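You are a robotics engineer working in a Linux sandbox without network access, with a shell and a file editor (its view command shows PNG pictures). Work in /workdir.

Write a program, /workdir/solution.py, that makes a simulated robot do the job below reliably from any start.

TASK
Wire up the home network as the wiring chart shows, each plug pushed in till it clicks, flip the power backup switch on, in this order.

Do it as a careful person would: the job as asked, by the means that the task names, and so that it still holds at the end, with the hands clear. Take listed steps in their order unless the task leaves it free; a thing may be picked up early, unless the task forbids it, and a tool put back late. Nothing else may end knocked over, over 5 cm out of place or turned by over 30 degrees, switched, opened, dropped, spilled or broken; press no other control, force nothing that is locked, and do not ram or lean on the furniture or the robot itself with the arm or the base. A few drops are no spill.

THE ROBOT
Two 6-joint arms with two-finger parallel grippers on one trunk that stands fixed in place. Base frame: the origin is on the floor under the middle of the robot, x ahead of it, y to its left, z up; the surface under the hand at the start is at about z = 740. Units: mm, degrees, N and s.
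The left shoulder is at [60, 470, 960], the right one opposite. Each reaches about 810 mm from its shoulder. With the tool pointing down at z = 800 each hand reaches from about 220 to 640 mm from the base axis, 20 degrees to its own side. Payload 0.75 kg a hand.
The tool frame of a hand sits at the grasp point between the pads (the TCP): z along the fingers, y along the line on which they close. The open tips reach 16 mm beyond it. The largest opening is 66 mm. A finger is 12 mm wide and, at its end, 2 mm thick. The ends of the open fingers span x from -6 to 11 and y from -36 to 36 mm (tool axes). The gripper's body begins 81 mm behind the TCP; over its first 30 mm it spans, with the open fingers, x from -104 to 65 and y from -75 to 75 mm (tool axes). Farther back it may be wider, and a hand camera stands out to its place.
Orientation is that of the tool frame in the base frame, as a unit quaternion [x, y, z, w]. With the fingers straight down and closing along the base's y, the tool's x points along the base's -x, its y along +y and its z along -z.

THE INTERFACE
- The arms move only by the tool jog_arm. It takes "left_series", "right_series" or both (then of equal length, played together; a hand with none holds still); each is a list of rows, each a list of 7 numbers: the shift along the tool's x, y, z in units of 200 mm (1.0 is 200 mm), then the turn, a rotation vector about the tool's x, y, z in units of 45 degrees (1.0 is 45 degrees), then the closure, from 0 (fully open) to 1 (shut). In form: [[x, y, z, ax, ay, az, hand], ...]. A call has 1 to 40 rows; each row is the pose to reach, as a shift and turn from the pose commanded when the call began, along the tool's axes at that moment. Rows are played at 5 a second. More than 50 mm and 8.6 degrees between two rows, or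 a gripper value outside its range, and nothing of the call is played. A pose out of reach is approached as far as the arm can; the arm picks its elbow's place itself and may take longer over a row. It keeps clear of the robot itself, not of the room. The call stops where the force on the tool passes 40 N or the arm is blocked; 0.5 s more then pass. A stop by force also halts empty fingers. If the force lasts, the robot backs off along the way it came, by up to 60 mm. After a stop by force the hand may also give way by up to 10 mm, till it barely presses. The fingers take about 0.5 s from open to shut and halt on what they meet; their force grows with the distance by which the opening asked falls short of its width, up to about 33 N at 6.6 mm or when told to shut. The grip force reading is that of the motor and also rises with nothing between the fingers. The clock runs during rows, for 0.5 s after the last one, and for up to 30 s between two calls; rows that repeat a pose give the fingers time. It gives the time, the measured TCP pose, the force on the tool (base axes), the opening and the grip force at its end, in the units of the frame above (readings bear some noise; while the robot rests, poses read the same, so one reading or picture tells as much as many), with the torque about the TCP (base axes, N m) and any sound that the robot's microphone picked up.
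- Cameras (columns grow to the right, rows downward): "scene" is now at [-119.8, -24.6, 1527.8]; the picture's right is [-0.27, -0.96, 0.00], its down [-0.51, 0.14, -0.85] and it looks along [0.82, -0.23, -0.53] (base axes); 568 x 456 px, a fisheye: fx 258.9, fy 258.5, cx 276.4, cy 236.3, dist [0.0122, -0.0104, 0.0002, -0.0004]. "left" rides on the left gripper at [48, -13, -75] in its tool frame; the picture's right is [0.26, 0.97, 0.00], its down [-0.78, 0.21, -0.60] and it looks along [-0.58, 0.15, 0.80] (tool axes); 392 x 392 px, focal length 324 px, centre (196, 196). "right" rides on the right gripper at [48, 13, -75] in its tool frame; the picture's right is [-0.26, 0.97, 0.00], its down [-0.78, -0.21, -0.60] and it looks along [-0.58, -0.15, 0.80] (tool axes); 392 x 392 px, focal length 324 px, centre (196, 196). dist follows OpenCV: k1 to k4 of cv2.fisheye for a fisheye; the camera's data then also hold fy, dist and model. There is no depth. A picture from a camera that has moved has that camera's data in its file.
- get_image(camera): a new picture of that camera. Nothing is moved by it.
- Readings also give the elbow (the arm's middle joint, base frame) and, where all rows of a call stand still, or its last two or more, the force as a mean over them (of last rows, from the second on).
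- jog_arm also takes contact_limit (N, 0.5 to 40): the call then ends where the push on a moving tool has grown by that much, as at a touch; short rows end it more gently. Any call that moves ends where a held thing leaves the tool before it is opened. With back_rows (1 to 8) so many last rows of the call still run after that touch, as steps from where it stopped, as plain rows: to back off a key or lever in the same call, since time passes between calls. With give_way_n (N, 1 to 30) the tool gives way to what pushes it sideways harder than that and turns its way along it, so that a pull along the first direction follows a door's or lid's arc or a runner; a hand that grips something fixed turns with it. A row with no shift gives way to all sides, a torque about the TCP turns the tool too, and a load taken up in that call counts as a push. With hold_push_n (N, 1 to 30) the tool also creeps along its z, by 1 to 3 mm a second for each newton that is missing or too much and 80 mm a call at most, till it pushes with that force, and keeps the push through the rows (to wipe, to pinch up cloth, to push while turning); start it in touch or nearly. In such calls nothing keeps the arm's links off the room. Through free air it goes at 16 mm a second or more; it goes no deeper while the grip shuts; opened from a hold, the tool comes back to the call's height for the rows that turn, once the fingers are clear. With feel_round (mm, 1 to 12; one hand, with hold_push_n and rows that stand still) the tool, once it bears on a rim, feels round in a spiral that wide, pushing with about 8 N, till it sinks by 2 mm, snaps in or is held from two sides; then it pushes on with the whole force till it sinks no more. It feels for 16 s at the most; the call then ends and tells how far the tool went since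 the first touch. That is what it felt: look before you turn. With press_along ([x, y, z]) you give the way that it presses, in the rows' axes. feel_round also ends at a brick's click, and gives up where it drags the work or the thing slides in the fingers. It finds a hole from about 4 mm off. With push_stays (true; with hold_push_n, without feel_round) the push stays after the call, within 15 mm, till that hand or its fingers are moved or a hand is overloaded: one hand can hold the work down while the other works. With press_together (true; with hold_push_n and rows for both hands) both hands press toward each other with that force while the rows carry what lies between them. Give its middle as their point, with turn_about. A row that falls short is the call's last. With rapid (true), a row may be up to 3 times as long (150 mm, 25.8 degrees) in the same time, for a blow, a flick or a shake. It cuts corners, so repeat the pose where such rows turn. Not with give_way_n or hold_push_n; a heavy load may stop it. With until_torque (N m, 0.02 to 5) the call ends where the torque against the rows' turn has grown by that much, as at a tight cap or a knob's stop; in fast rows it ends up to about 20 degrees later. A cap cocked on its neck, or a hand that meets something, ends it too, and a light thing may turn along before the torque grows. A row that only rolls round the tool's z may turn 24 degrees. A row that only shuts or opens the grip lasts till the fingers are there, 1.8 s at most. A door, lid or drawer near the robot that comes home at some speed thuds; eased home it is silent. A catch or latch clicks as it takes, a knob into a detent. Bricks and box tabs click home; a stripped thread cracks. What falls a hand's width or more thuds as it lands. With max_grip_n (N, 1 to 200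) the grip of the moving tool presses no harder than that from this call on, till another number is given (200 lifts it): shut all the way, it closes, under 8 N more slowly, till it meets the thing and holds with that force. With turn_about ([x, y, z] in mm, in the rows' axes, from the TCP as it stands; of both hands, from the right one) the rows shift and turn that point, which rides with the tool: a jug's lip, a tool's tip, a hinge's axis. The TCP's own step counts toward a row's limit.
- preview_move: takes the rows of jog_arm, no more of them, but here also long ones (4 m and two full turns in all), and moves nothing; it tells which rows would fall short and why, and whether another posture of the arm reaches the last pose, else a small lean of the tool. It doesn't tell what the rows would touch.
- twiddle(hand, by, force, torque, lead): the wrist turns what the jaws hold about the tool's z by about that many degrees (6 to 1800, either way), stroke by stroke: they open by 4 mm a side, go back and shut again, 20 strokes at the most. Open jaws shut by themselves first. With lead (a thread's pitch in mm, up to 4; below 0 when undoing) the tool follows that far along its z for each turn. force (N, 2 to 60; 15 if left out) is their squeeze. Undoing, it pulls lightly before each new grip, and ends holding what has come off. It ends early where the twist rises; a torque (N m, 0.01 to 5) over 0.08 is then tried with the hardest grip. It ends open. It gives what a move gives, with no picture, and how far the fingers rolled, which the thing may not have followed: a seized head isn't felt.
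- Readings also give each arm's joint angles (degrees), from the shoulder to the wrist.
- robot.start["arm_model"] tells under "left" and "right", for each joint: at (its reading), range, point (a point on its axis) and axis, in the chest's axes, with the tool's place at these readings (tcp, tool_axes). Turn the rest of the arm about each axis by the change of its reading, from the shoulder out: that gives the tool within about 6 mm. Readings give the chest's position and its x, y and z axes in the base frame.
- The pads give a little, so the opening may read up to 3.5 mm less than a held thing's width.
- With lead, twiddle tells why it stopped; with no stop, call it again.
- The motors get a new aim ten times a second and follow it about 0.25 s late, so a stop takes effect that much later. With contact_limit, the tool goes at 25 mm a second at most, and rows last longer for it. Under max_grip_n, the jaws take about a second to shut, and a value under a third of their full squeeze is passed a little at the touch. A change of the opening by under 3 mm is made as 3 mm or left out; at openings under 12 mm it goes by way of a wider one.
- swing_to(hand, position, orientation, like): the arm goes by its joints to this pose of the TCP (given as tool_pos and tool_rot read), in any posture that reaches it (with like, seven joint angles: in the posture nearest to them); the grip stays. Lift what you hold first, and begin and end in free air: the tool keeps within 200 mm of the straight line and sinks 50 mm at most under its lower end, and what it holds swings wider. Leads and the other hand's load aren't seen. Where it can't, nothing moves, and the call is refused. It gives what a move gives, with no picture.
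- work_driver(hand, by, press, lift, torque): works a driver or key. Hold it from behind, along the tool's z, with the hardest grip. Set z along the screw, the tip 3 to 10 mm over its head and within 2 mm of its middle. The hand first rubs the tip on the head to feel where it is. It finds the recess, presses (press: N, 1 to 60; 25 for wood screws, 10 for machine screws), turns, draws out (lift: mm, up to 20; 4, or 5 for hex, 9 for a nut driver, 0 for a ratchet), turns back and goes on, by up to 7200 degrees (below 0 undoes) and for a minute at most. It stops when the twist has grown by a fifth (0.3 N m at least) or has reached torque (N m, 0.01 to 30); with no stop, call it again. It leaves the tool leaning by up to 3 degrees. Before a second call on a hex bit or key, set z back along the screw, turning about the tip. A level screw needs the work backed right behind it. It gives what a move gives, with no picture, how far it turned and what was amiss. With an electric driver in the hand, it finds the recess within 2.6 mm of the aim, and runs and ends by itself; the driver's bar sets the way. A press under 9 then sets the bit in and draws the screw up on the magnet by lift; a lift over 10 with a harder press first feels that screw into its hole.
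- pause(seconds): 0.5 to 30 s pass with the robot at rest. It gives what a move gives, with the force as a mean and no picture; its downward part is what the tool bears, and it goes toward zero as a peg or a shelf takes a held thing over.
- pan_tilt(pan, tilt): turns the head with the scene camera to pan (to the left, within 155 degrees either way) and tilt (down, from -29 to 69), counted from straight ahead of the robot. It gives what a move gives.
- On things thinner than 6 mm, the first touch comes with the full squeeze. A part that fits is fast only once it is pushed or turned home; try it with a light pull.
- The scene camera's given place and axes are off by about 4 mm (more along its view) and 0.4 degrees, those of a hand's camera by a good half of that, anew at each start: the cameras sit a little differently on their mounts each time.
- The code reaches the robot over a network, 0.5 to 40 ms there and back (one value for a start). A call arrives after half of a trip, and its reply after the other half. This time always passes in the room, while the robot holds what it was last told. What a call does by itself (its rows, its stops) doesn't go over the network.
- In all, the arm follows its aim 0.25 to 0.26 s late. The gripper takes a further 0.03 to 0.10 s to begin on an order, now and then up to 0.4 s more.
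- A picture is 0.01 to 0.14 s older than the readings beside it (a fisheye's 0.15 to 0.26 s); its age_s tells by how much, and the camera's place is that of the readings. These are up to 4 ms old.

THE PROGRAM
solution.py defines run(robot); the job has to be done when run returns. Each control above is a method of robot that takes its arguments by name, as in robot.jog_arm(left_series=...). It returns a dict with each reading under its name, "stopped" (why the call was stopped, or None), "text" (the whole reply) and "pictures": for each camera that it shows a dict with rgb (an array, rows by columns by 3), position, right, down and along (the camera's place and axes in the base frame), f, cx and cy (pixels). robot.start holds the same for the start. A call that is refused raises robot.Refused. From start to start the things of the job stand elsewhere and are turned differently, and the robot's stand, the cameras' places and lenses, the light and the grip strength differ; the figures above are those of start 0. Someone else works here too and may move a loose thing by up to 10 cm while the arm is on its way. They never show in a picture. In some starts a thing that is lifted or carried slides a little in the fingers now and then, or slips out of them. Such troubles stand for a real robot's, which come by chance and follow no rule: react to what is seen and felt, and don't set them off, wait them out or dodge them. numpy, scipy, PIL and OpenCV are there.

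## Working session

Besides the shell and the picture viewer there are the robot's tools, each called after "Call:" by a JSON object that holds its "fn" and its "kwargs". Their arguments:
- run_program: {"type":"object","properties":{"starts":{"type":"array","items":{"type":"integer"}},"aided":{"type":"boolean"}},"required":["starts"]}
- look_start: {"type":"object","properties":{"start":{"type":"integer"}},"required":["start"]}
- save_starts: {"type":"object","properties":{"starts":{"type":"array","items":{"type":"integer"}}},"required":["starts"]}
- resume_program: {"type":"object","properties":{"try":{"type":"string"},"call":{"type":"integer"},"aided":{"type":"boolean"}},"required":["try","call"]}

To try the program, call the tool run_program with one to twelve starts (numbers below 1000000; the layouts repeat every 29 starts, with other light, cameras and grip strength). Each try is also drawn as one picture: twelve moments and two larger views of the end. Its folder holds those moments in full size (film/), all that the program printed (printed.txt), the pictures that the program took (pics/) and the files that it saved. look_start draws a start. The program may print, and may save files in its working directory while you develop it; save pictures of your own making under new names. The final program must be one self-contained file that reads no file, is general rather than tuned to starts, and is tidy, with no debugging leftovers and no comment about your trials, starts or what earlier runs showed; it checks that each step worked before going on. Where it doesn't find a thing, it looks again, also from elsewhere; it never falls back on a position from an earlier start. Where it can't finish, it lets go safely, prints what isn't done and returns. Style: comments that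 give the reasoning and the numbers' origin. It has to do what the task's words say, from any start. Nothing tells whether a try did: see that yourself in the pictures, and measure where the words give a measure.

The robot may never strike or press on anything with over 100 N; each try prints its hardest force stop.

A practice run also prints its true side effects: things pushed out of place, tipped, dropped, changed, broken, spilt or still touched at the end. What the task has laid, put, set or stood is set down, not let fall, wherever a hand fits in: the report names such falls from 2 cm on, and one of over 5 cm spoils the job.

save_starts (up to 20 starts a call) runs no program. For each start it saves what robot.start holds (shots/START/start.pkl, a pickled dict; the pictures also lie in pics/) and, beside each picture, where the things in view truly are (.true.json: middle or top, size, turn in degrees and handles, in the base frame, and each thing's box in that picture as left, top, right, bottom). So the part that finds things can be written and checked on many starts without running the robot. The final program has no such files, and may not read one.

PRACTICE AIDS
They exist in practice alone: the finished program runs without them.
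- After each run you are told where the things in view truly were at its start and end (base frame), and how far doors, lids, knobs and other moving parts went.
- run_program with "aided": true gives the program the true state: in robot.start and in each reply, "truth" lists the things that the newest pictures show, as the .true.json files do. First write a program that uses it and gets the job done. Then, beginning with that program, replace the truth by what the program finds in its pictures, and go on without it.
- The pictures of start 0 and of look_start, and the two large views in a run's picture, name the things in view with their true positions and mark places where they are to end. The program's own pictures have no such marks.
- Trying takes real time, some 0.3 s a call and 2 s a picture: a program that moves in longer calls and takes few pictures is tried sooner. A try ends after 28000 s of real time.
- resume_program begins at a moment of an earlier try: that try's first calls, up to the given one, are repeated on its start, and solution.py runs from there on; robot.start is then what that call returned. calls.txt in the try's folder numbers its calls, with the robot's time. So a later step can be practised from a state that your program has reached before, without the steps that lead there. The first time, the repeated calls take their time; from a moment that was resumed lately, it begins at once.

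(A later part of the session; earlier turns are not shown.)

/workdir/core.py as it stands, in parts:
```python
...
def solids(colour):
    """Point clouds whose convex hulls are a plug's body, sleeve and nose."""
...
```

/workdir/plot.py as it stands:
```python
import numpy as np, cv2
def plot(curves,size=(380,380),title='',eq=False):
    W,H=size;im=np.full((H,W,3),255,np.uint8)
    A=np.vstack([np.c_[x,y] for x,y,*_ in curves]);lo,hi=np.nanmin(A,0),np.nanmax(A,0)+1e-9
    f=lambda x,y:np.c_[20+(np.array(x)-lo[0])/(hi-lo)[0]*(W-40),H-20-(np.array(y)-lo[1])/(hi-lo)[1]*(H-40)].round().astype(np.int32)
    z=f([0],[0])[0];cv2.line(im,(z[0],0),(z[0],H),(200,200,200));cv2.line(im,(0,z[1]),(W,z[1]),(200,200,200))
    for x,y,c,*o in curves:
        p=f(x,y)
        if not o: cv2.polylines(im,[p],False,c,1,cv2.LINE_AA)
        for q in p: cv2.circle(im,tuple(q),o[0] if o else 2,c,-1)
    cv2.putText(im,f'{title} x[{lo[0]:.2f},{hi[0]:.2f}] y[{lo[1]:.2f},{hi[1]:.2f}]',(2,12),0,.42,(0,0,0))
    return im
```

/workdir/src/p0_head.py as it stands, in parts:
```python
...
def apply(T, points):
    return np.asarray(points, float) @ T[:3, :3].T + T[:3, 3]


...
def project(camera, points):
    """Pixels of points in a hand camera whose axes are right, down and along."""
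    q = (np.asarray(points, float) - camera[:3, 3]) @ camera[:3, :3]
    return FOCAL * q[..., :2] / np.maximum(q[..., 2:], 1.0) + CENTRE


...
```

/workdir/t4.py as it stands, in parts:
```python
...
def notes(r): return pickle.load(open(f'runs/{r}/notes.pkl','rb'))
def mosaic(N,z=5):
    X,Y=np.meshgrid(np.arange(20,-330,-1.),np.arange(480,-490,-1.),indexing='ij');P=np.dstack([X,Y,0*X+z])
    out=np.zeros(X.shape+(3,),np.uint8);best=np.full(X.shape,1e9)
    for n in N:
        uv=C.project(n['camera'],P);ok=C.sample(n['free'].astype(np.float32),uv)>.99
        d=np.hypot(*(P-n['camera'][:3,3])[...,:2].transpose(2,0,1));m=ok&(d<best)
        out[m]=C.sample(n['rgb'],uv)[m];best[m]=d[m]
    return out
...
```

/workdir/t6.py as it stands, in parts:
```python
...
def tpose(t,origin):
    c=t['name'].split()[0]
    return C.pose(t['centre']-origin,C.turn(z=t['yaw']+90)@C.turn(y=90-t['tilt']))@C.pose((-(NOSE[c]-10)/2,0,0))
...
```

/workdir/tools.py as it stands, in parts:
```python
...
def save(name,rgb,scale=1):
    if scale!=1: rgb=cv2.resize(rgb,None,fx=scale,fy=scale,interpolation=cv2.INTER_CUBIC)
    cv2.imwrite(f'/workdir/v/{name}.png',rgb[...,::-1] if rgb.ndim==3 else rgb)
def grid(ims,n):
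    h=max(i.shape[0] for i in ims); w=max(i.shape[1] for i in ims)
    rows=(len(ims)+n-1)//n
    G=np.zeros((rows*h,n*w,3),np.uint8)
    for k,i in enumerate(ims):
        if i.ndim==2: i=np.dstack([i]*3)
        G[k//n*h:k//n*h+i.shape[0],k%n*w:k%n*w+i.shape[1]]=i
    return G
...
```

```bash
cd /workdir; cat tools.py t4.py t6.py; grep -v "held(" runs/019_start0/trace.txt | cut -c1-170 | head -150 | tail -120
```

```text
import pickle, json, numpy as np, cv2, glob, os
def load(s): return pickle.load(open(f'/workdir/shots/{s}/start.pkl','rb'))
def save(name,rgb,scale=1):
    if scale!=1: rgb=cv2.resize(rgb,None,fx=scale,fy=scale,interpolation=cv2.INTER_CUBIC)
    cv2.imwrite(f'/workdir/v/{name}.png',rgb[...,::-1] if rgb.ndim==3 else rgb)
def grid(ims,n):
    h=max(i.shape[0] for i in ims); w=max(i.shape[1] for i in ims)
    rows=(len(ims)+n-1)//n
    G=np.zeros((rows*h,n*w,3),np.uint8)
    for k,i in enumerate(ims):
        if i.ndim==2: i=np.dstack([i]*3)
        G[k//n*h:k//n*h+i.shape[0],k%n*w:k%n*w+i.shape[1]]=i
    return G
def rd(p): return cv2.imread(p)[...,::-1].copy()
def project(c,P):
    P=np.asarray(P,float)-np.array(c['position'])
    x=P@np.array(c['right']);y=P@np.array(c['down']);z=P@np.array(c['along'])
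    if c.get('model')=='fisheye':
        r=np.hypot(x,y)+1e-9;t=np.arctan2(r,z);k=c['dist']
        td=t*(1+k[0]*t**2+k[1]*t**4+k[2]*t**6+k[3]*t**8)
        return np.stack([c['f']*td*x/r+c['cx'],c['fy']*td*y/r+c['cy']],-1)
    return np.stack([c['f']*x/z+c['cx'],c['f']*y/z+c['cy']],-1)
def ortho(c,z,x0,x1,y0,y1,s=1):
    X,Y=np.meshgrid(np.arange(x1,x0,-1/s),np.arange(y1,y0,-1/s),indexing='ij')
    uv=project(c,np.dstack([X,Y,0*X+z])).astype(np.float32)
    return cv2.remap(c['rgb'],uv[...,0],uv[...,1],cv2.INTER_CUBIC)
from tools import *
import core as C, sys
def notes(r): return pickle.load(open(f'runs/{r}/notes.pkl','rb'))
def mosaic(N,z=5):
    X,Y=np.meshgrid(np.arange(20,-330,-1.),np.arange(480,-490,-1.),indexing='ij');P=np.dstack([X,Y,0*X+z])
    out=np.zeros(X.shape+(3,),np.uint8);best=np.full(X.shape,1e9)
    for n in N:
        uv=C.project(n['camera'],P);ok=C.sample(n['free'].astype(np.float32),uv)>.99
        d=np.hypot(*(P-n['camera'][:3,3])[...,:2].transpose(2,0,1));m=ok&(d<best)
        out[m]=C.sample(n['rgb'],uv)[m];best[m]=d[m]
    return out
if __name__=='__main__':
    ims=[]
    for s in range(10):
        N=[n for n in notes(f'018_start{s}') if n['tag']=='survey'];ims.append(mosaic(N))
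        print(s,[(n['hand'][0],n['count']) for n in N])
    save('a',grid(ims,2))
from t4 import *
from plot import plot
COL=dict(yellow=(200,170,0),orange=(255,90,0),black=(0,0,0),blue=(0,80,255),purple=(150,0,200),green=(0,160,0),table=(200,200,200))
NOSE=dict(yellow=13,blue=13,orange=10,black=10,purple=9,green=14)
def tpose(t,origin):
    c=t['name'].split()[0]
    return C.pose(t['centre']-origin,C.turn(z=t['yaw']+90)@C.turn(y=90-t['tilt']))@C.pose((-(NOSE[c]-10)/2,0,0))
def tablemask(n):
    r=C.PIXEL_RAYS@n['camera'][:3,:3].T;e=n['camera'][:3,3]
    P=e+r*(-e[2]/np.minimum(r[...,2:],-1e-3))
    return n['free']&(P[...,0]<-6)&(P[...,0]>-320)&(P[...,1]>-450)&(P[...,1]<480)
if __name__=='__main__':
  S={c:[] for c in COL};rng=np.random.default_rng(0);T=[]
  for s in range(10):
    for n in notes(f'018_start{s}'):
        m=tablemask(n);im=n['rgb'].astype(np.float32);tab=np.median(im[m],0);T.append(tab)
        f=lambda p:np.log((p+8)/(tab+8))
        S['table'].append(f(im[m][rng.integers(m.sum(),size=150)]))
        for t in n['truth']:
            if t['name'].endswith('plug'):
                P=C.apply(tpose(t,n['origin']),rng.uniform(-1,1,(25,3))*[10,3,3]);u=C.project(n['camera'],P).round().astype(int)
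                u=u[(u>=0).all(1)&(u<392).all(1)];u=u[n['free'][u[:,1],u[:,0]]]
                S[t['name'].split()[0]].append(f(im[u[:,1],u[:,0]]))
  S={c:np.vstack(v) for c,v in S.items()};pickle.dump(S,open('col.pkl','wb'))
  T=np.array(T);print(np.percentile(T[:,1],[0,50,100]),np.percentile(T[:,0]/T[:,1],[0,50,100]),np.percentile(T[:,2]/T[:,1],[0,50,100]))
  for c,v in S.items(): print(c,np.percentile(np.c_[v[:,0]-v[:,1],v[:,2]-v[:,1],v.mean(1)],[2,50,98],axis=0).T.round(2).tolist())
  a=plot([(v[:,0]-v[:,1],v[:,2]-v[:,1],COL[c],1) for c,v in list(S.items())[::-1]],(800,700),'R-G,B-G')
  b=plot([(v[:,2]-v[:,0],v.mean(1),COL[c],1) for c,v in list(S.items())[::-1]],(800,700),'B-R,L')
  save('a',np.hstack([a,b]))
[404] TAKE green [ -55. -129.] yaw 31 cost 0.2 right pitch 22 open 26 z 19 ('mini computer', 'AUDIO') room [14 14] cov 0
[417]   held 0.99 w9.3 d [-0.2 -0.2  0.2 -0.7 -1.1] err [ 1.  -0.2 -0.7  0.3 -0.2]
[420]   held 0.99 w9.3 d [ 1.1 -0.1 -0.4  1.2  0. ] err [ 2.3 -0.7 -1.4  1.2  0.2]
[424]   held 0.99 w9.1 d [ 0.1 -0.1  0.1  0.1  0.1] err [ 1.9 -0.6 -0.1  1.7 -0.8]
[452]   push (array([0., 0.]), 0) home [0.1 0.1] x 2.1
[458] TAKE purple [ -43. -332.] yaw -21 cost 0.2 right pitch 22 open 32 z 19 ('mini computer', 'USB') room [14 14] cov 0
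[470]   held 0.98 w15.0 d [ 1.  -0.3  0.5 -1.2 -1.9] err [ 1.7 -0.4 -0.4  0.8  0.4]
[473]   held 0.99 w14.8 d [ 0.8 -0.1 -0.2 -2.   0.2] err [ 2.7 -1.1 -0.9 -1.8 -0.4]
[477]   held 0.98 w14.8 d [ 0.2 -0.1 -0.5  0.9  0.1] err [ 2.2 -0.3 -0.5 -0.5  0.2]
[501]   push (array([0., 0.]), 0) blocked [0.5 6.1] x -26.8
[504]   held 0.99 w14.8 d [ 0.1 -0.1 -0.1 -0.   0.3] err [ 2.7 -0.5 -1.1 -0.9 -0.8]
[522]   push (array([ 0.  , -0.75]), 0) missed [ 0.6 -0.7] x -6.8
[525]   held 0.99 w14.8 d [ 0.2 -0.1 -0.3 -0.5  0.3] err [ 2.1 -1.  -1.2 -0.7 -0.7]
[548]   push (array([-0.25,  1.  ]), 0) stuck [0.2 2.2] x -6.9
[551]   held 0.99 w14.8 d [ 0.3 -0.1 -0.3 -0.4  0.1] err [ 2.8 -0.9 -1.7 -1.7  0. ]
[573]   push (array([-0.25,  1.  ]), 0) stuck [0.2 0.7] x -6.4
[576]   held 0.99 w14.8 d [ 0.1 -0.  -0.2 -0.5  0.1] err [ 2.5 -1.3 -2.2 -1.3  0. ]
[603]   push (array([-0.25,  1.  ]), 0) home [-0.3  1. ] x 2.8
[611] TAKE purple [ -50. -341.] yaw -33 cost 0.2 right pitch 22 open 32 z 19 ('desktop disk', 'USB') room [14 14] cov 0
[623]   held 0.98 w14.8 d [ 0.4 -0.   0.1 -0.5  0.4] err [ 1.2 -1.5  0.3 -1.5  0.1]
[626]   held 0.98 w14.8 d [ 1.  -0.1 -0.6 -0.4  0.1] err [ 2.3 -0.8 -0.2 -2.3  0. ]
[630]   held 0.99 w14.8 d [-0.2 -0.1 -0.   0.9 -0.1] err [ 1.8 -0.6 -1.1 -1.4  0.7]
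[654]   push (array([0., 0.]), 0) home [-0.3  0.5] x 2.3
[665] TAKE black [-186.  138.] yaw 133 cost 3.6 left pitch 15 open 27 z 17 None room [14  0] cov 3
[677]   SETBACK the fingers closed to 14.1 mm
[687] TAKE blue [-149. -224.] yaw -10 cost 4.0 right pitch 26 open 27 z 19 None room [ 0 10] cov 2
[700]   held 0.91 w13.1 d [ 1.8 -0.1 -0.3  0.8  0.7] err [ 2.8 -0.8 -0.8  0.8  1. ]
[703]   held 0.91 w13.1 d [ 0.7  0.   0.   1.  -0.1] err [ 3.1 -0.7 -0.9  2.   0.1]
[703]   lay [-140. -142.]
[717] TAKE blue [-139. -144.] yaw 2 cost 2.2 right pitch 26 open 30 z 19 None room [14 10] cov 0
[729]   held 0.96 w13.3 d [ 0.9 -0.5  0.   0.  -0.8] err [ 1.7 -0.5 -0.5  0.  -0.5]
[731]   held 0.96 w13.1 d [ 0.6 -0.1 -0.4 -0.9  0.1] err [ 2.8 -1.1 -0.9 -1.3 -0.9]
[731]   lay [-140. -112.]
[750] TAKE blue [-142. -112.] yaw 13 cost 0.3 left pitch 34 open 30 z 19 ('router', 'LAN 1') room [14 14] cov 0
[762]   held 0.95 w13.3 d [ 0.7  0.4  0.4 -1.3 -0.9] err [ 2.2  0.7 -0.2  0.7  0.6]
[764]   held 0.95 w13.3 d [ 0.4  0.   0.1 -1.1 -0.1] err [ 1.9  0.7 -0.3 -1.3  0.7]
[768]   held 0.94 w13.3 d [ 0.2  0.  -0.1 -0.4  0.1] err [ 2.4  0.4  0.2 -1.5  0.1]
[795]   push (array([0., 0.]), 0) home [-0.8  0.1] x 2.6
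[806] TAKE blue [-166. -284.] yaw -79 cost 1.5 right pitch 38 open 30 z 19 ('mini computer', 'LAN') room [0 0] cov 4
[818]   held 0.80 w13.5 d [-1.8 -0.  -0.4  0.9 -1. ] err [ 5.1 -0.9  0.1  0.9  0.8]
[821]   held 0.97 w13.5 d [-0.2 -0.   0.4 -2.2  0. ] err [ 4.8 -0.9  0.1 -1.5  1.2]
[825]   held 0.86 w13.1 d [-2.4 -0.1  1.8  3.3  0.1] err [ 1.6 -0.7  1.5  2.1 -0.3]
[843]   push (array([0., 0.]), 0) missed [ 0.7 -0.2] x -11.9
[846]   held 0.94 w13.1 d [-0.7 -0.1  0.7  1.9 -0. ] err [ 0.6 -0.1  1.4  3.9 -1.7]
[874]   push (array([-0.5,  1. ]), 0) stuck [0.2 0.9] x -4.3
[877]   held 0.90 w13.1 d [-0.1 -0.1 -0.3 -1.1 -0. ] err [ 0.5 -0.4  1.7  2.7 -1.5]
[908]   push (array([-0.5,  1. ]), 0) home [-0.5  1.3] x -1.0
[916] TAKE black [-187.  136.] yaw 133 cost 2.8 left pitch 15 open 27 z 17 None room [14  0] cov 0
[929]   held 0.97 w10.4 d [ 1.6  0.7 -0.1 -0.  -1. ] err [ 3.2  1.1 -5.1 -6.  -1. ]
[931]   held 0.93 w10.4 d [ 0.4  0.   0.1 -2.7  0.1] err [ 4.3  1.1 -5.3 -8.6 -1.7]
[931]   lay [-130.  140.]
[947] TAKE black [-90. 136.] yaw 34 cost 0.2 left pitch 22 open 27 z 19 ('power backup', '12V') room [14 14] cov 0
[960]   held 0.88 w10.4 d [ 1.9  1.5  0.1  0.3 -3.2] err [  9.6   1.5  -2.1 -18.7  -2.8]
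[962]   held 0.94 w10.4 d [-0.5 -0.  -0.4  8.2 -0.1] err [  9.6   1.7  -2.6 -10.5  -2.8]
[966]   held 0.85 w10.4 d [ 0.6  0.  -0.6  0.8  0. ] err [ 9.5  1.1 -3.2 -9.2 -3.2]
[993]   push (array([0., 0.]), 0) stuck [1.  0.8] x -0.1
[996]   held 0.85 w10.4 d [ 0.2 -0.  -0.7  0.7  0.1] err [10.   1.1 -3.2 -9.1 -3. ]
[1022]   push (array([ 0.  , -0.75]), 0) stuck [-1.1 -1.2] x -0.2
[1025]   held 0.86 w10.4 d [-0.2 -0.   0.1 -0.4  0.1] err [ 9.9  1.3 -4.2 -8.9 -2.8]
[1055]   push (array([ 0.  , -0.75]), 0) stuck [-1. -0.] x -0.1
[1058]   held 0.85 w10.4 d [ 0.2  0.   0.2 -0.   0.1] err [10.7  1.5 -3.6 -9.3 -3. ]
[1086]   push (array([ 0.  , -0.75]), 0) stuck [ 0.3 -1. ] x -0.3
[1089]   held 0.85 w10.4 d [-0.1 -0.  -0.2  0.4  0.1] err [10.7  1.9 -3.8 -8.3 -3.2]
[1118]   push (array([ 0.  , -0.75]), 0) stuck [ 0.  -1.5] x 0.1
[1121]   held 0.86 w10.4 d [-0.2 -0.   0.   0.5  0.1] err [ 9.9  1.6 -3.4 -8.4 -2.7]
[1143]   push (array([ 0.  , -0.75]), 0) blocked [-2.   5.5] x -26.5
[1146]   held 0.86 w10.4 d [-0.3  0.   0.2  0.1  0.1] err [ 9.3  0.8 -3.  -8.3 -2.8]
[1173]   push (array([ 0.  , -0.75]), 0) stuck [ 0.5 -0.2] x -0.5
[1176]   held 0.86 w10.4 d [-0.  -0.  -0.1 -0.5  0.1] err [ 9.9  1.8 -3.5 -8.4 -2.7]
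[1203]   push (array([ 0.  , -0.75]), 0) stuck [ 0.5 -0.7] x -0.4
[1205]   SETBACK the plug would not go in
[1205]   lay [-140.  152.]
[1220] TAKE black [-98. 137.] yaw 31 cost 0.2 left pitch 22 open 27 z 19 ('power backup', '12V') room [14 14] cov 0
[1233]   held 0.95 w10.4 d [ 2.   0.7  0.   0.2 -3.7] err [  8.7   0.8  -2.  -15.8  -4.8]
[1235]   held 0.96 w10.4 d [-0.4 -0.1 -0.2  2.8  0. ] err [  8.    1.1  -2.3 -12.8  -4.8]
[1239]   held 0.91 w10.4 d [ 0.2 -0.  -0.   0.1 -0. ] err [  8.2   0.5  -1.7 -13.2  -4.3]
[1268]   push (array([0., 0.]), 0) stuck [-0.7  0.2] x 1.2
[1271]   held 0.89 w10.4 d [-0.5 -0.   0.3  1.1 -0.1] err [  7.6   0.7  -2.2 -11.8  -3.7]
[1299]   push (array([ 0.  , -0.75]), 0) stuck [ 1.  -0.5] x 1.0
[1302]   held 0.90 w10.4 d [-0.5 -0.   0.1 -0.2  0. ] err [  7.4   0.6  -2.4 -12.1  -3.5]
[1330]   push (array([ 0.  , -0.75]), 0) stuck [-0.4 -0.1] x 0.7
[1333]   held 0.90 w10.4 d [ 0.3 -0.  -0.1 -0.4  0. ] err [  8.    0.4  -2.6 -11.8  -4.3]
[1359]   push (array([ 0.  , -0.75]), 0) stuck [-0.7 -1.1] x -2.0
[1362]   held 0.91 w10.4 d [ 0.  -0.  -0.4  1.1  0. ] err [  7.3   0.9  -2.5 -11.4  -3.8]
[1390]   push (array([ 0.  , -0.75]), 0) stuck [-0.5 -0.6] x 0.8
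[1393]   held 0.89 w10.4 d [-0.1  0.   0.3  0.4 -0. ] err [  8.    0.1  -2.4 -10.9  -3.7]
[1418]   push (array([ 0.  , -0.75]), 0) stuck [-1.3 -2.1] x -2.4
[1421]   held 0.90 w10.4 d [-0.1 -0.  -0.1  0.   0. ] err [  7.8   0.5  -2.  -10.7  -3.9]
[1443]   push (array([ 0.  , -0.75]), 0) blocked [-2.1  7.2] x -24.8
[1446]   held 0.90 w10.4 d [-0.2 -0.   0.4 -0.3  0. ] err [  7.5   0.4  -1.4 -11.6  -4. ]
[1474]   push (array([ 0.  , -0.75]), 0) stuck [-0.4 -0.2] x 1.0
[1476]   SETBACK the plug would not go in
[1476]   lay [-140.  158.]
[1491] TAKE black [-97. 145.] yaw 29 cost 0.2 left pitch 22 open 27 z 19 ('power backup', '12V') room [14 14] cov 0
[1504]   held 0.94 w10.4 d [ 2.2  1.1  0.1  0.  -2.4] err [  7.8   1.   -1.2 -15.   -2. ]
[1506]   held 0.97 w10.4 d [-0.3 -0.1 -1.   5.4 -0. ] err [ 7.7  1.6 -2.8 -9.9 -1.7]
[1510]   held 0.91 w10.4 d [ 0.1 -0.  -0.  -1.   0. ] err [ 7.5  0.8 -3.5 -9.9 -2.9]
[1539]   push (array([0., 0.]), 0) stuck [-0.5  0.2] x 1.7
[1542]   held 0.90 w10.4 d [ 0.3 -0.  -0.3  1.1  0. ] err [ 7.4  0.6 -3.6 -9.5 -2.4]
[1568]   push (array([ 0.  , -0.75]), 0) stuck [0.4 0.1] x -1.9
[1571]   held 0.92 w10.4 d [-0.1 -0.   0.  -1.   0. ] err [  8.3   1.5  -3.6 -10.   -3.1]
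[1599]   push (array([ 0.  , -0.75]), 0) stuck [-1.  -0.2] x 1.5
[1602]   held 0.90 w10.4 d [-0.4  0.   0.2  0.1 -0. ] err [  7.8   0.7  -3.1 -10.5  -3. ]
[1627]   push (array([ 0.  , -0.75]), 0) blocked [0.1 3.8] x -24.1
[1630]   held 0.91 w10.4 d [-0.2 -0.   0.1  0.8 -0.1] err [ 7.9  1.  -3.7 -9.2 -2.8]
[1658]   push (array([ 0.  , -0.75]), 0) stuck [ 0.8 -1.3] x -2.1
[1661]   held 0.90 w10.4 d [ 0.1 -0.  -0.7  0.4  0.1] err [ 8.   0.7 -4.2 -8.7 -2.4]
[1687]   push (array([ 0.  , -0.75]), 0) stuck [0.1 1. ] x -2.0
[1690]   held 0.91 w10.4 d [ 0.2  0.  -0.1 -0.4  0.1] err [ 8.3  1.4 -3.7 -9.8 -2.7]
[1716]   push (array([ 0.  , -0.75]), 0) stuck [ 1.  -0.5] x -2.0
[1719]   held 0.91 w10.4 d [-0.4 -0.   0.2  1.6  0. ] err [ 7.2  0.5 -4.  -7.7 -3. ]
[1745]   push (array([ 0.  , -0.75]), 0) stuck [-0.3 -0. ] x -2.5
[1747]   SETBACK the plug would not go in
[1747]   lay [-140.  164.]
[1762] TAKE black [-119.  152.] yaw 37 cost 0.2 left pitch 22 open 27 z 19 ('power backup', '12V') room [14 14] cov 0
[1775]   held 0.97 w10.4 d [ 1.4  0.1 -0.   0.1 -2.3] err [ 3.9  0.1 -1.  -4.9 -2.4]
[1777]   held 0.98 w10.4 d [ 0.3  0.  -0.   0.4  0. ] err [ 3.9 -0.1 -1.1 -4.5 -2.4]
[1781]   held 0.94 w10.4 d [ 0.2  0.  -0.1 -0.7  0. ] err [ 4.   0.9 -1.8 -5.  -2.2]
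[1809]   push (array([0., 0.]), 0) stuck [-0.1 -0.6] x 3.2
[1812]   held 0.93 w10.4 d [ 0.2  0.  -0.3  0.   0. ] err [ 3.8 -0.2 -2.  -5.3 -1.9]
```

```bash
cd /workdir; cat > t9.py <<'EOF'
from t6 import *
def draw(n,scale=1.3,truth=True):
    im=cv2.resize(n['rgb'],None,fx=scale,fy=scale,interpolation=cv2.INTER_CUBIC)
    im=(255*(im/255.)**.6).astype(np.uint8)
    def hull(colour,T,c):
        for part in C.solids(colour):
            p=(C.project(n['camera'],C.apply(T,part))+.5)*scale-.5
            if np.abs(p).max()<3000: cv2.polylines(im,[np.round(cv2.convexHull(p.astype(np.float32))[:,0]*4).astype(np.int32)],True,c,1,cv2.LINE_AA,2)
    if n['held']:
        hull(n['held'][0],n['tool']@n['held'][1],(0,255,0))
        if truth:
            for t in n['truth'] or []:
                if t['name'].startswith(n['held'][0]) and t['name'].endswith('plug'): hull(n['held'][0],tpose(t,n['origin']),(255,0,0))
    cv2.putText(im,f"{n['call']} {n['tag']} {n['hand']}",(3,14),0,.5,(255,255,0),1)
    return im
if __name__=='__main__':
    N=notes(sys.argv[1]);calls=[int(a) for a in sys.argv[2:]]
    save('a',grid([draw(min(N,key=lambda n:abs(n['call']-c))) for c in calls],3))
EOF
python t9.py 019_start0 916 929 931 947 952 960 962 966 996
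```

```text
(no output)
```

View /workdir/v/a.png

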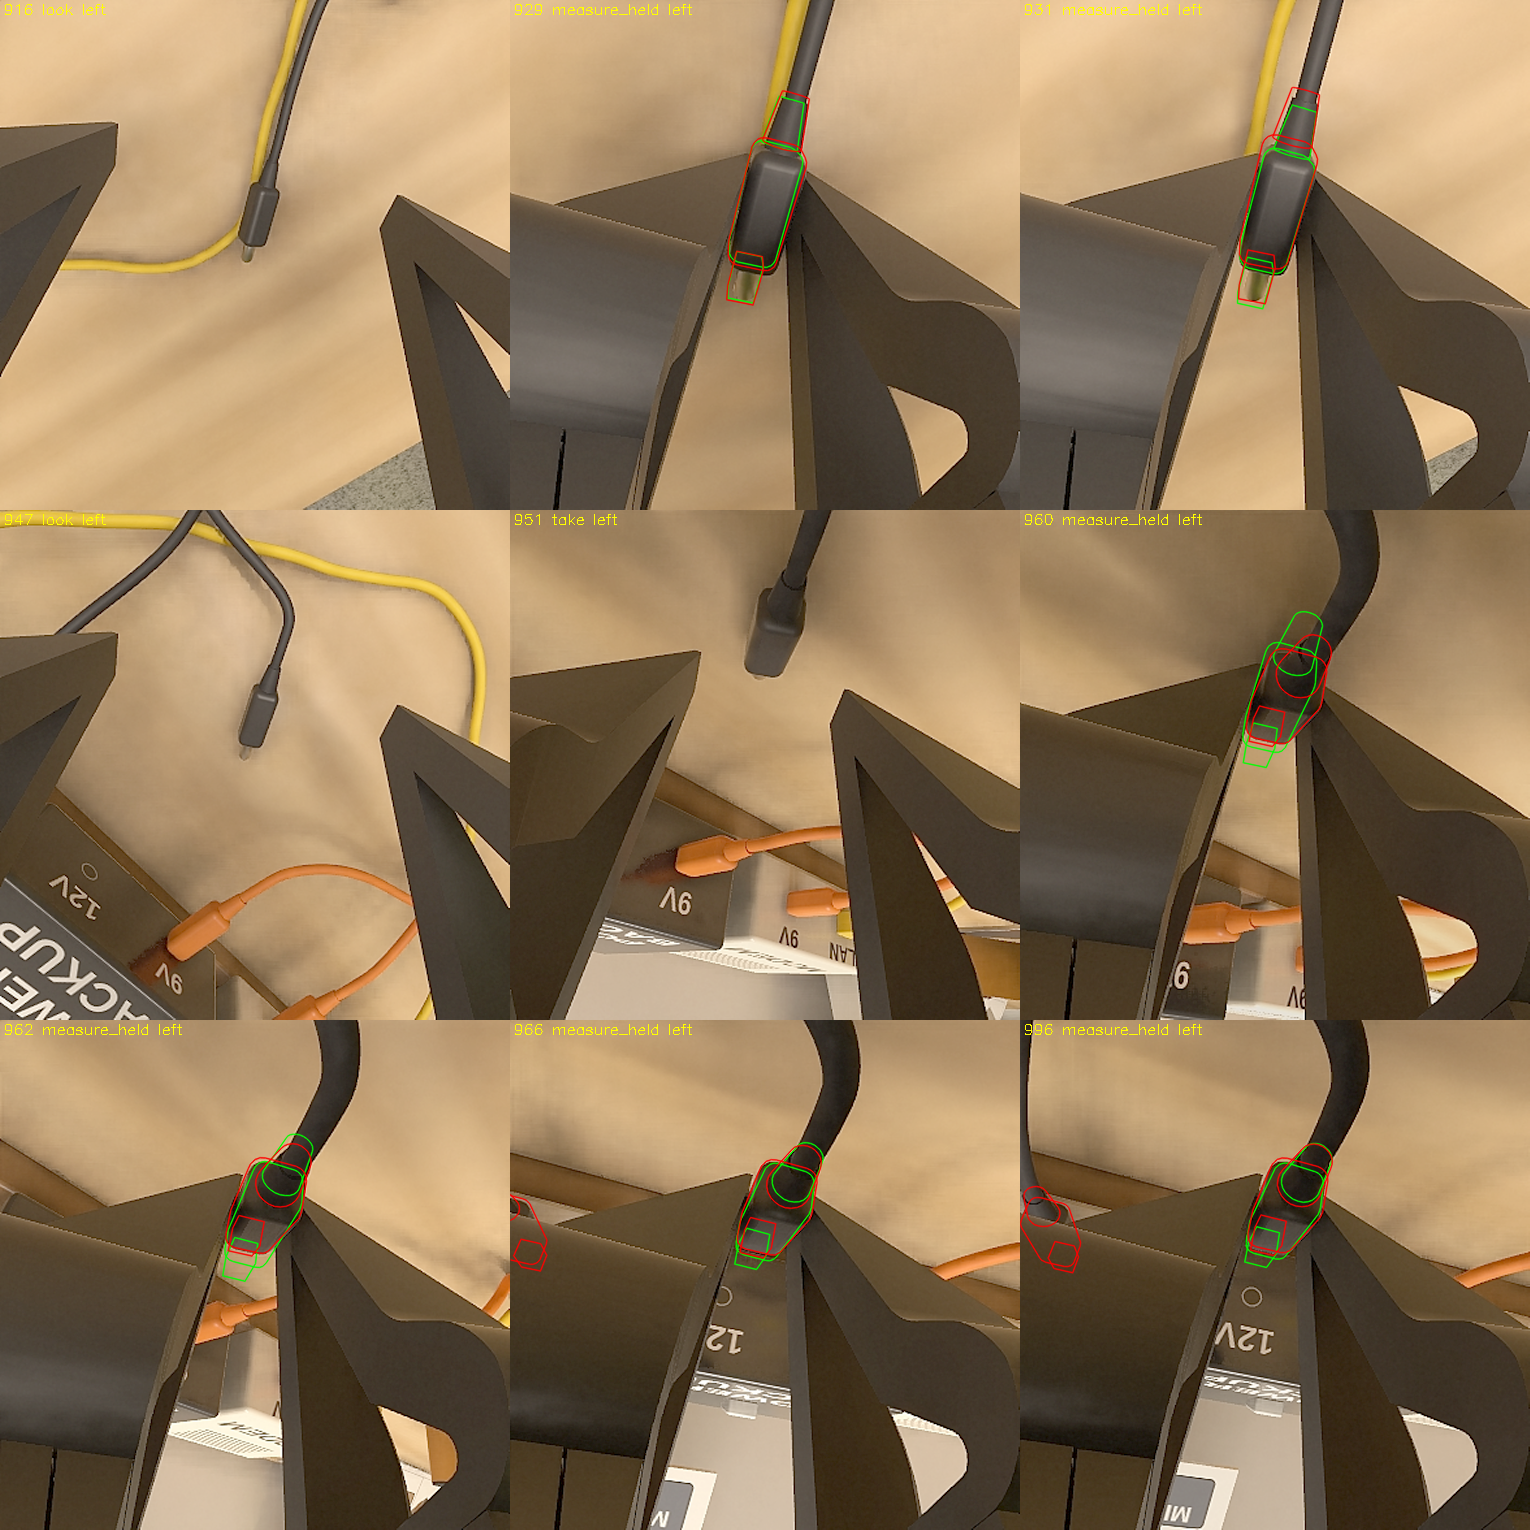

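```bash
cd /workdir; grep -v "held" runs/019_start1/trace.txt | sed 's/(array//; s/  */ /g' | awk '/TAKE/{printf "\n%s", substr($0,1,105)} /push/{printf " |%s",$(NF-4) $(NF-3)} /SETBACK/{printf " SB:%s",$NF} /lay/{printf " lay%s%s",$(NF-1),$NF}' | cut -c1-230 | head -32
```

```text
[66] TAKE green [-126. -91.] yaw -12 cost 0.2 right pitch 22 open 26 z 19 ('mini computer', 'AUDIO') room |0.3-1.
[121] TAKE orange [-89. 3.] yaw 3 cost 0.2 left pitch 22 open 27 z 19 ('power backup', '9V') room [14 14] |[0.4 SB:fingers lay[-140.194.]
[207] TAKE black [-63. 252.] yaw 16 cost 0.2 left pitch 22 open 27 z 19 ('router', '12V') room [14 14] co |home[-0.
[273] TAKE purple [ -73. -355.] yaw 24 cost 0.2 right pitch 22 open 32 z 19 ('mini computer', 'USB') room |[-1.51.
[336] TAKE green [ -86. -145.] yaw 71 cost 0.2 right pitch 22 open 26 z 19 ('desk speaker', 'IN') room [1 |home[-0.2
[410] TAKE yellow [-133. 148.] yaw 21 cost 1.5 left pitch 22 open 24 z 19 ('router', 'WAN') room [3 3] co |blocked[-1.1 |[0.1
[503] TAKE yellow [-107. 151.] yaw 28 cost 1.5 left pitch 22 open 30 z 19 ('modem', 'LAN') room [7 2] cov |stuck[-1.4 |[0.9
[613] TAKE orange [-65. 123.] yaw 67 cost 0.2 left pitch 22 open 27 z 19 ('power backup', '9V') room [14  |stuck[-0.1 |blocked[-1.4 |blocked[-0.7 |blocked[-1.2 |home[-0.4
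[801] TAKE black [-161. 242.] yaw 83 cost 0.4 left pitch 22 open 27 z 19 ('power backup', '12V') room [14 |stuck[-0.4 |stuck[-0.8 |blocked[-1.3 |[0.9 |blocked[-1.4 |stuck[1.5 |stuck[-0.6 |stuck[-1.7 SB:in lay[-140.164.]
[1076] TAKE orange [-97. 10.] yaw -61 cost 0.2 left pitch 22 open 27 z 19 ('modem', '9V') room [14 14] co SB:mm
[1111] TAKE black [-150. 202.] yaw 60 cost 0.2 left pitch 22 open 26 z 19 ('power backup', '12V') room [  |home[-0.
[1179] TAKE orange [-99. 21.] yaw -62 cost 0.2 left pitch 22 open 27 z 19 ('modem', '9V') room [13 14] co SB:mm
[1213] TAKE blue [-109. -249.] yaw -17 cost 3.2 right pitch 26 open 30 z 19 None room [0 0] cov 3 lay[-140.-154.]
[1254] TAKE purple [ -78. -317.] yaw -43 cost 0.2 right pitch 22 open 32 z 19 ('desktop disk', 'USB') roo |blocked[1.3 |[0.7 |blocked[0.3 |[0.1 |0.2-2. |blocked[1.9 |[0. |2.310. SB:in lay[-180.-268.]
[1531] TAKE blue [-140. -205.] yaw 10 cost 0.3 right pitch 34 open 30 z 19 ('mini computer', 'LAN') room  |home[0.4
[1589] TAKE purple [-170. -270.] yaw -64 cost 2.9 right pitch 22 open 26 z 23 None room [14 0] cov 0 lay[-120.-280.]
[1616] TAKE purple [-114. -286.] yaw -16 cost 1.2 right pitch 22 open 32 z 19 ('desktop disk', 'USB') roo |home[-0.3
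[1671] TAKE orange [-98. 25.] yaw -60 cost 0.2 left pitch 22 open 27 z 19 ('modem', '9V') room [12 14] co SB:mm
[1692] TAKE orange [-95. 29.] yaw -57 cost 0.2 left pitch 22 open 27 z 19 ('modem', '9V') room [ 7 14] co |home[-0.2
[1747] TAKE blue [-163. -372.] yaw -88 cost 2.2 right pitch 26 open 30 z 19 None room [14 14] cov 0 lay[-140.-76.]
[1778] TAKE blue [-155. -85.] yaw 28 cost 0.3 left pitch 26 open 30 z 19 ('router', 'LAN 1') room [14 14] |stuck[-0.8 |stuck[-0.5 |stuck[-0.3 SB:fingers lay[-140.-22.]
[1897] TAKE blue [-164. -61.] yaw 46 cost 0.3 left pitch 26 open 30 z 19 ('router', 'LAN 1') room [14 14] |[2. |stuck[-0.1 |[1. |stuck[-1.3 |blocked[-1.5 |stuck[-0.7 SB:fingers lay[-140.-16.]
[2095] TAKE blue [-151. -64.] yaw 37 cost 0.3 left pitch 26 open 30 z 19 ('router', 'LAN 1') room [14 14] |stuck[-0.7 |stuck[-1. |stuck[-0. |stuck[-0.7 |stuck[-0.6 |stuck[-0.4 |blocked[-1.6 |blocked[-1.2 SB:in lay[-140.-22.]
[2340] TAKE blue [-153. -57.] yaw 36 cost 0.3 left pitch 26 open 30 z 19 ('router', 'LAN 1') room [14 14] |stuck[-0.1 |blocked[-0.4 |[1.8 |[3.4 |stuck[-0.2 |[1.2 |blocked[-2. |stuck[-0. SB:in lay[-140.-16.]
[2581] TAKE blue [-152. -58.] yaw 33 cost 0.3 left pitch 26 open 30 z 19 ('router', 'LAN 1') room [14 14] |stuck[-1.2 |[1.8 |stuck[-0.3 |stuck[-0.1 |stuck[0.9 |stuck[-0.1 |0.3-2. |[-0.8-1. SB:in lay[-140.-16.]
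[2818] TAKE blue [-154. -60.] yaw 33 cost 0.3 left pitch 26 open 30 z 19 ('router', 'LAN 1') room [14 14] |blocked[0.1 |0.8-0. |stuck[-0.1 |[0.2 |[0.9 |stuck[-1.1 |[0.8 |stuck[-0.3 SB:in lay[-140.-22.]
[3057] TAKE blue [-154. -56.] yaw 35 cost 0.3 left pitch 26 open 30 z 19 ('router', 'LAN 1') room [14 14] |blocked[0.3 |[-0.5-1. |stuck[-0.8 |[1. |blocked[-1.1 |stuck[-0.6 |[0.7 |blocked[-3.2 SB:in lay[-140.-16.]
[3301] TAKE blue [-140. -70.] yaw 28 cost 0.3 left pitch 26 open 30 z 19 ('router', 'LAN 1') room [14 14] |stuck[-1.2 |stuck[-0.8 |[0.80. |blocked[-1.7 |[1.1 |stuck[0.5 |stuck[-0.2 |[-0.12. SB:in lay[-140.-22.]
[3537] TAKE blue [-136. -74.] yaw 30 cost 0.3 left pitch 26 open 30 z 19 ('router', 'LAN 1') room [14 14] |stuck[-0.1 |blocked[-2. |stuck[-0.5 |[0.2 |stuck[1.7 |blocked[-4.3 |blocked[-1. |stuck[-1.1 SB:in lay[-140.-22.]
[3775] TAKE blue [-155. -68.] yaw 40 cost 0.3 left pitch 26 open 30 z 19 ('router', 'LAN 1') room [14 14] |stuck[0. |stuck[-1. |stuck[-0.6 |stuck[-0.5 |stuck[-0.2 |[0.9 |[-0.5-1. |[0.8 SB:in lay[-140.-22.]
[4012] TAKE blue [-151. -67.] yaw 38 cost 0.3 left pitch 26 open 30 z 19 ('router', 'LAN 1') room [14 14] |[-1.81. |[1.1 |[1.7 |[1.7 |[0.1 |stuck[-0.1 |[1. |stuck[-0.2 SB:in lay[-140.-22.]
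```

```bash
cd /workdir; python t9.py 019_start1 1747 1760 1778 1783 1795 1825 1076 1081 815; awk -F'[][]' '$2>=1747 && $2<1860' runs/019_start1/trace.txt | cut -c1-120;  awk -F'[][]' '$2>=801 && $2<900' runs/019_start1/trace.txt | cut -c1-120
```

```text
[1747] TAKE blue [-163. -372.] yaw -88 cost 2.2 right pitch 26 open 30 z 19 None room [14 14] cov 0
[1759]   held 0.98 w13.3 d [ 0.3 -0.4  0.6 -1.5 -1.5] err [ 2.7 -1.5  0.1  0.5  0.2]
[1761]   held 0.99 w13.3 d [ 0.7 -0.1 -0.2 -1.   0.1] err [ 3.5 -1.4 -0.1 -0.9 -0. ]
[1761]   lay [-140.  -76.]
[1778] TAKE blue [-155.  -85.] yaw 28 cost 0.3 left pitch 26 open 30 z 19 ('router', 'LAN 1') room [14 14] cov 0
[1790]   held 0.92 w12.0 d [-4.   0.9  0.3 -0.4 -1.4] err [ 0.7  9.  -3.1  8.8 78.8]
[1792]   held 0.92 w12.0 d [-1.8 -0.   0.7 -2.8  0. ] err [ 0.   7.3 -2.5  6.7 79.5]
[1796]   held 0.93 w12.0 d [-0.  -0.  -0.5 -1.9  0. ] err [ 1.   7.1 -3.5  5.  75.9]
[1821]   push (array([0., 0.]), 0) stuck [-0.8 -0.3] x -4.9
[1824]   held 0.93 w12.0 d [-0.7  0.  -0.3 -3.9  0. ] err [ 1.3  6.4 -4.   3.  75.7]
[1850]   push (array([ 0.  , -0.75]), 0) stuck [-0.5 -1.1] x -2.2
[1853]   held 0.91 w11.7 d [-2.3  0.1 -0.9 -2.3  0. ] err [ 0.   5.4 -2.8 11.3 83.3]
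[801] TAKE black [-161.  242.] yaw 83 cost 0.4 left pitch 22 open 27 z 19 ('power backup', '12V') room [14  2] cov 0
[814]   held 0.95 w10.6 d [ 1.2  0.5 -0.   0.2 -2.1] err [ 4.1  1.3 -1.1 -2.8 -0.5]
[816]   held 0.97 w10.6 d [ 0.8  0.1 -0.8  1.6  0.1] err [ 4.5  1.3 -2.1 -0.9 -1. ]
[820]   held 0.96 w10.3 d [ 0.5  0.  -0.5 -2.4  0.1] err [ 4.5 -0.1 -2.6 -4.  -2.1]
[845]   push (array([0., 0.]), 0) stuck [-0.4  0.5] x -4.8
[848]   held 0.97 w10.3 d [ 0.8  0.  -1.  -2.8  0.2] err [ 5.3  0.3 -4.  -5.7 -2.8]
[875]   push (array([ 0.  , -0.75]), 0) stuck [-0.8 -1.7] x 0.2
[878]   held 0.96 w10.3 d [-0.   0.1  0.1  0.9  0.1] err [ 6.3  1.1 -3.4 -6.1 -2.5]
```

View /workdir/v/a.png

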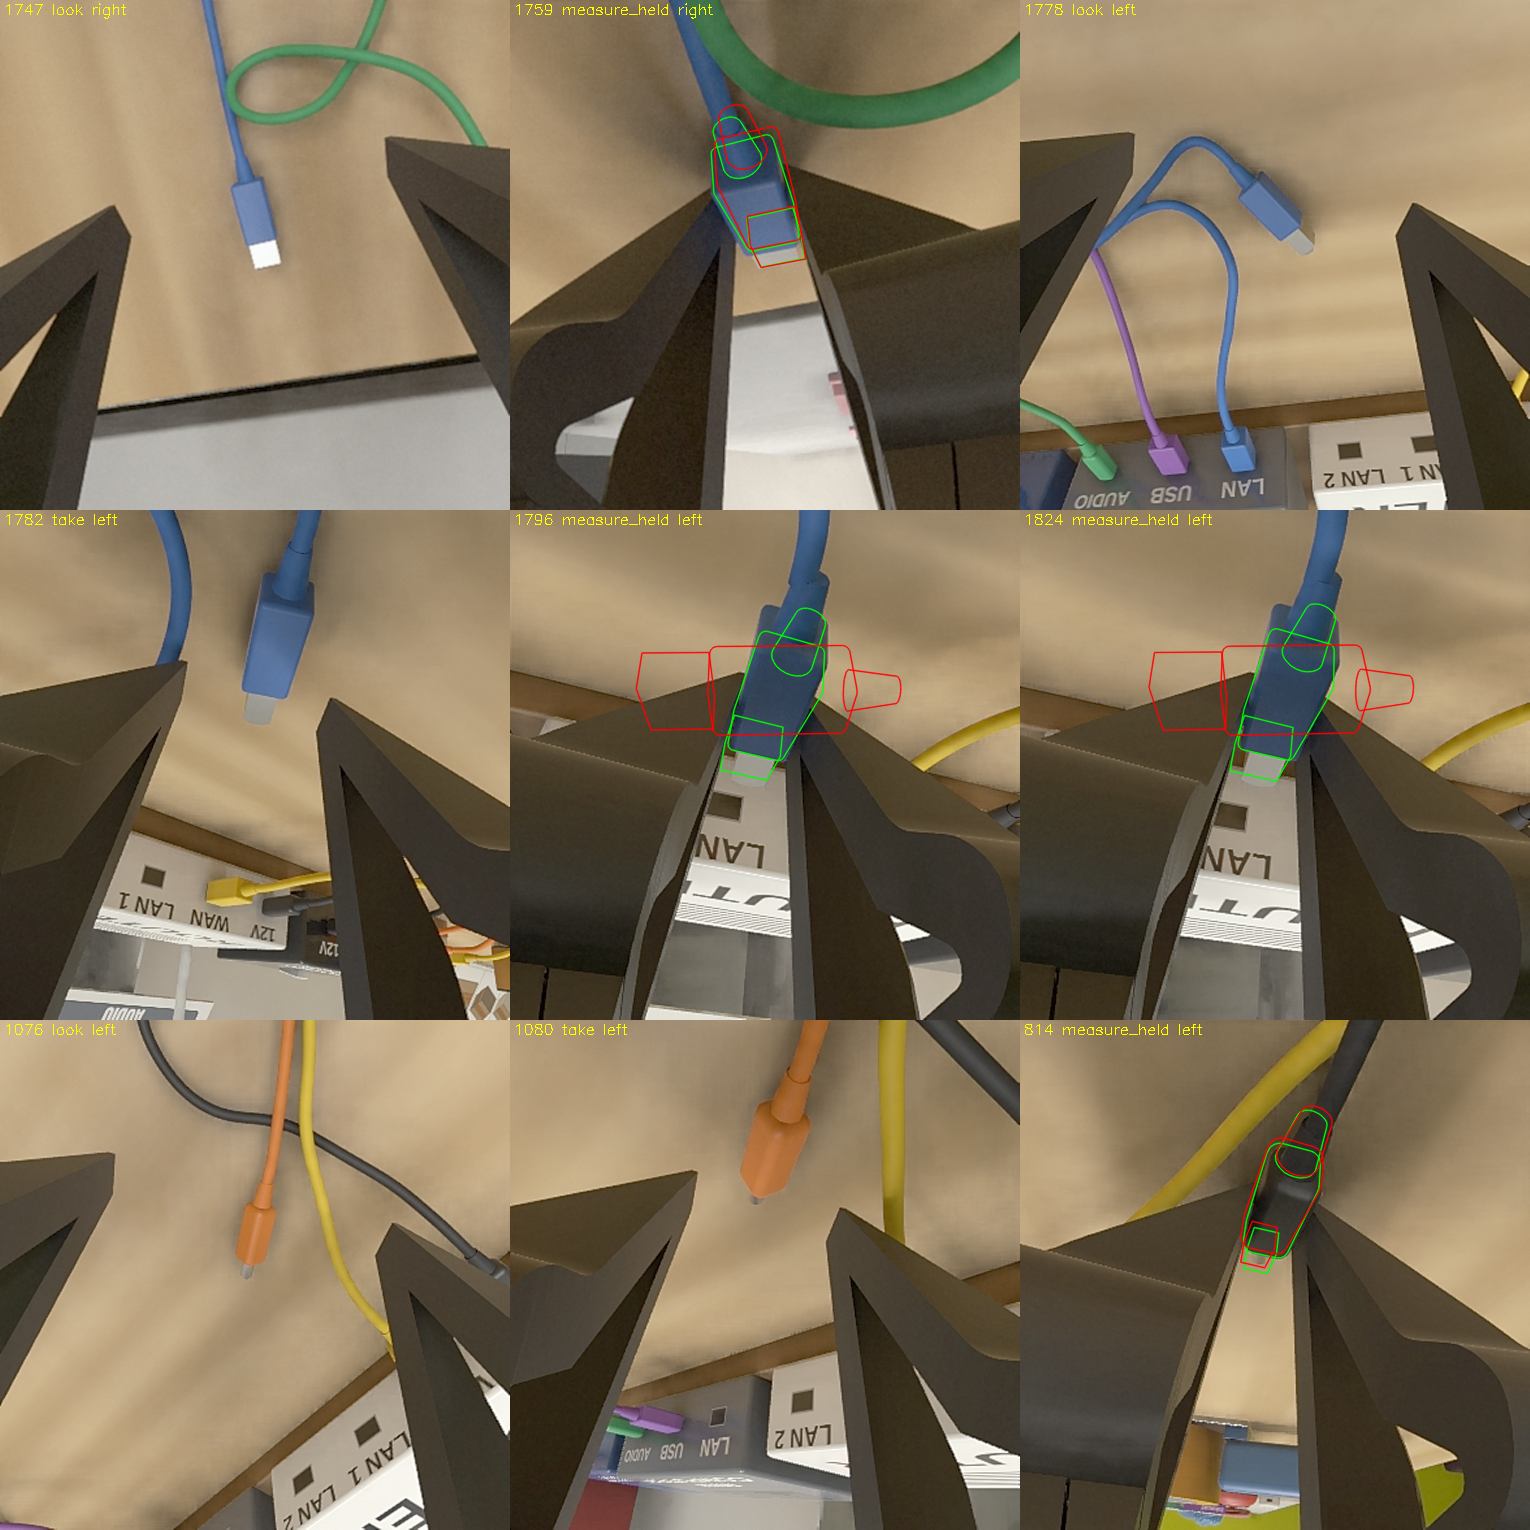

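```bash
cd /workdir; python - <<'EOF'
from t4 import *
ims=[mosaic([n for n in notes(f'018_start{s}') if n['tag']=='survey'])[:330] for s in (0,1,2,3,4,5,6,7)]
save('a',grid(ims,2),.85)
EOF
```

```text
(no output)
```

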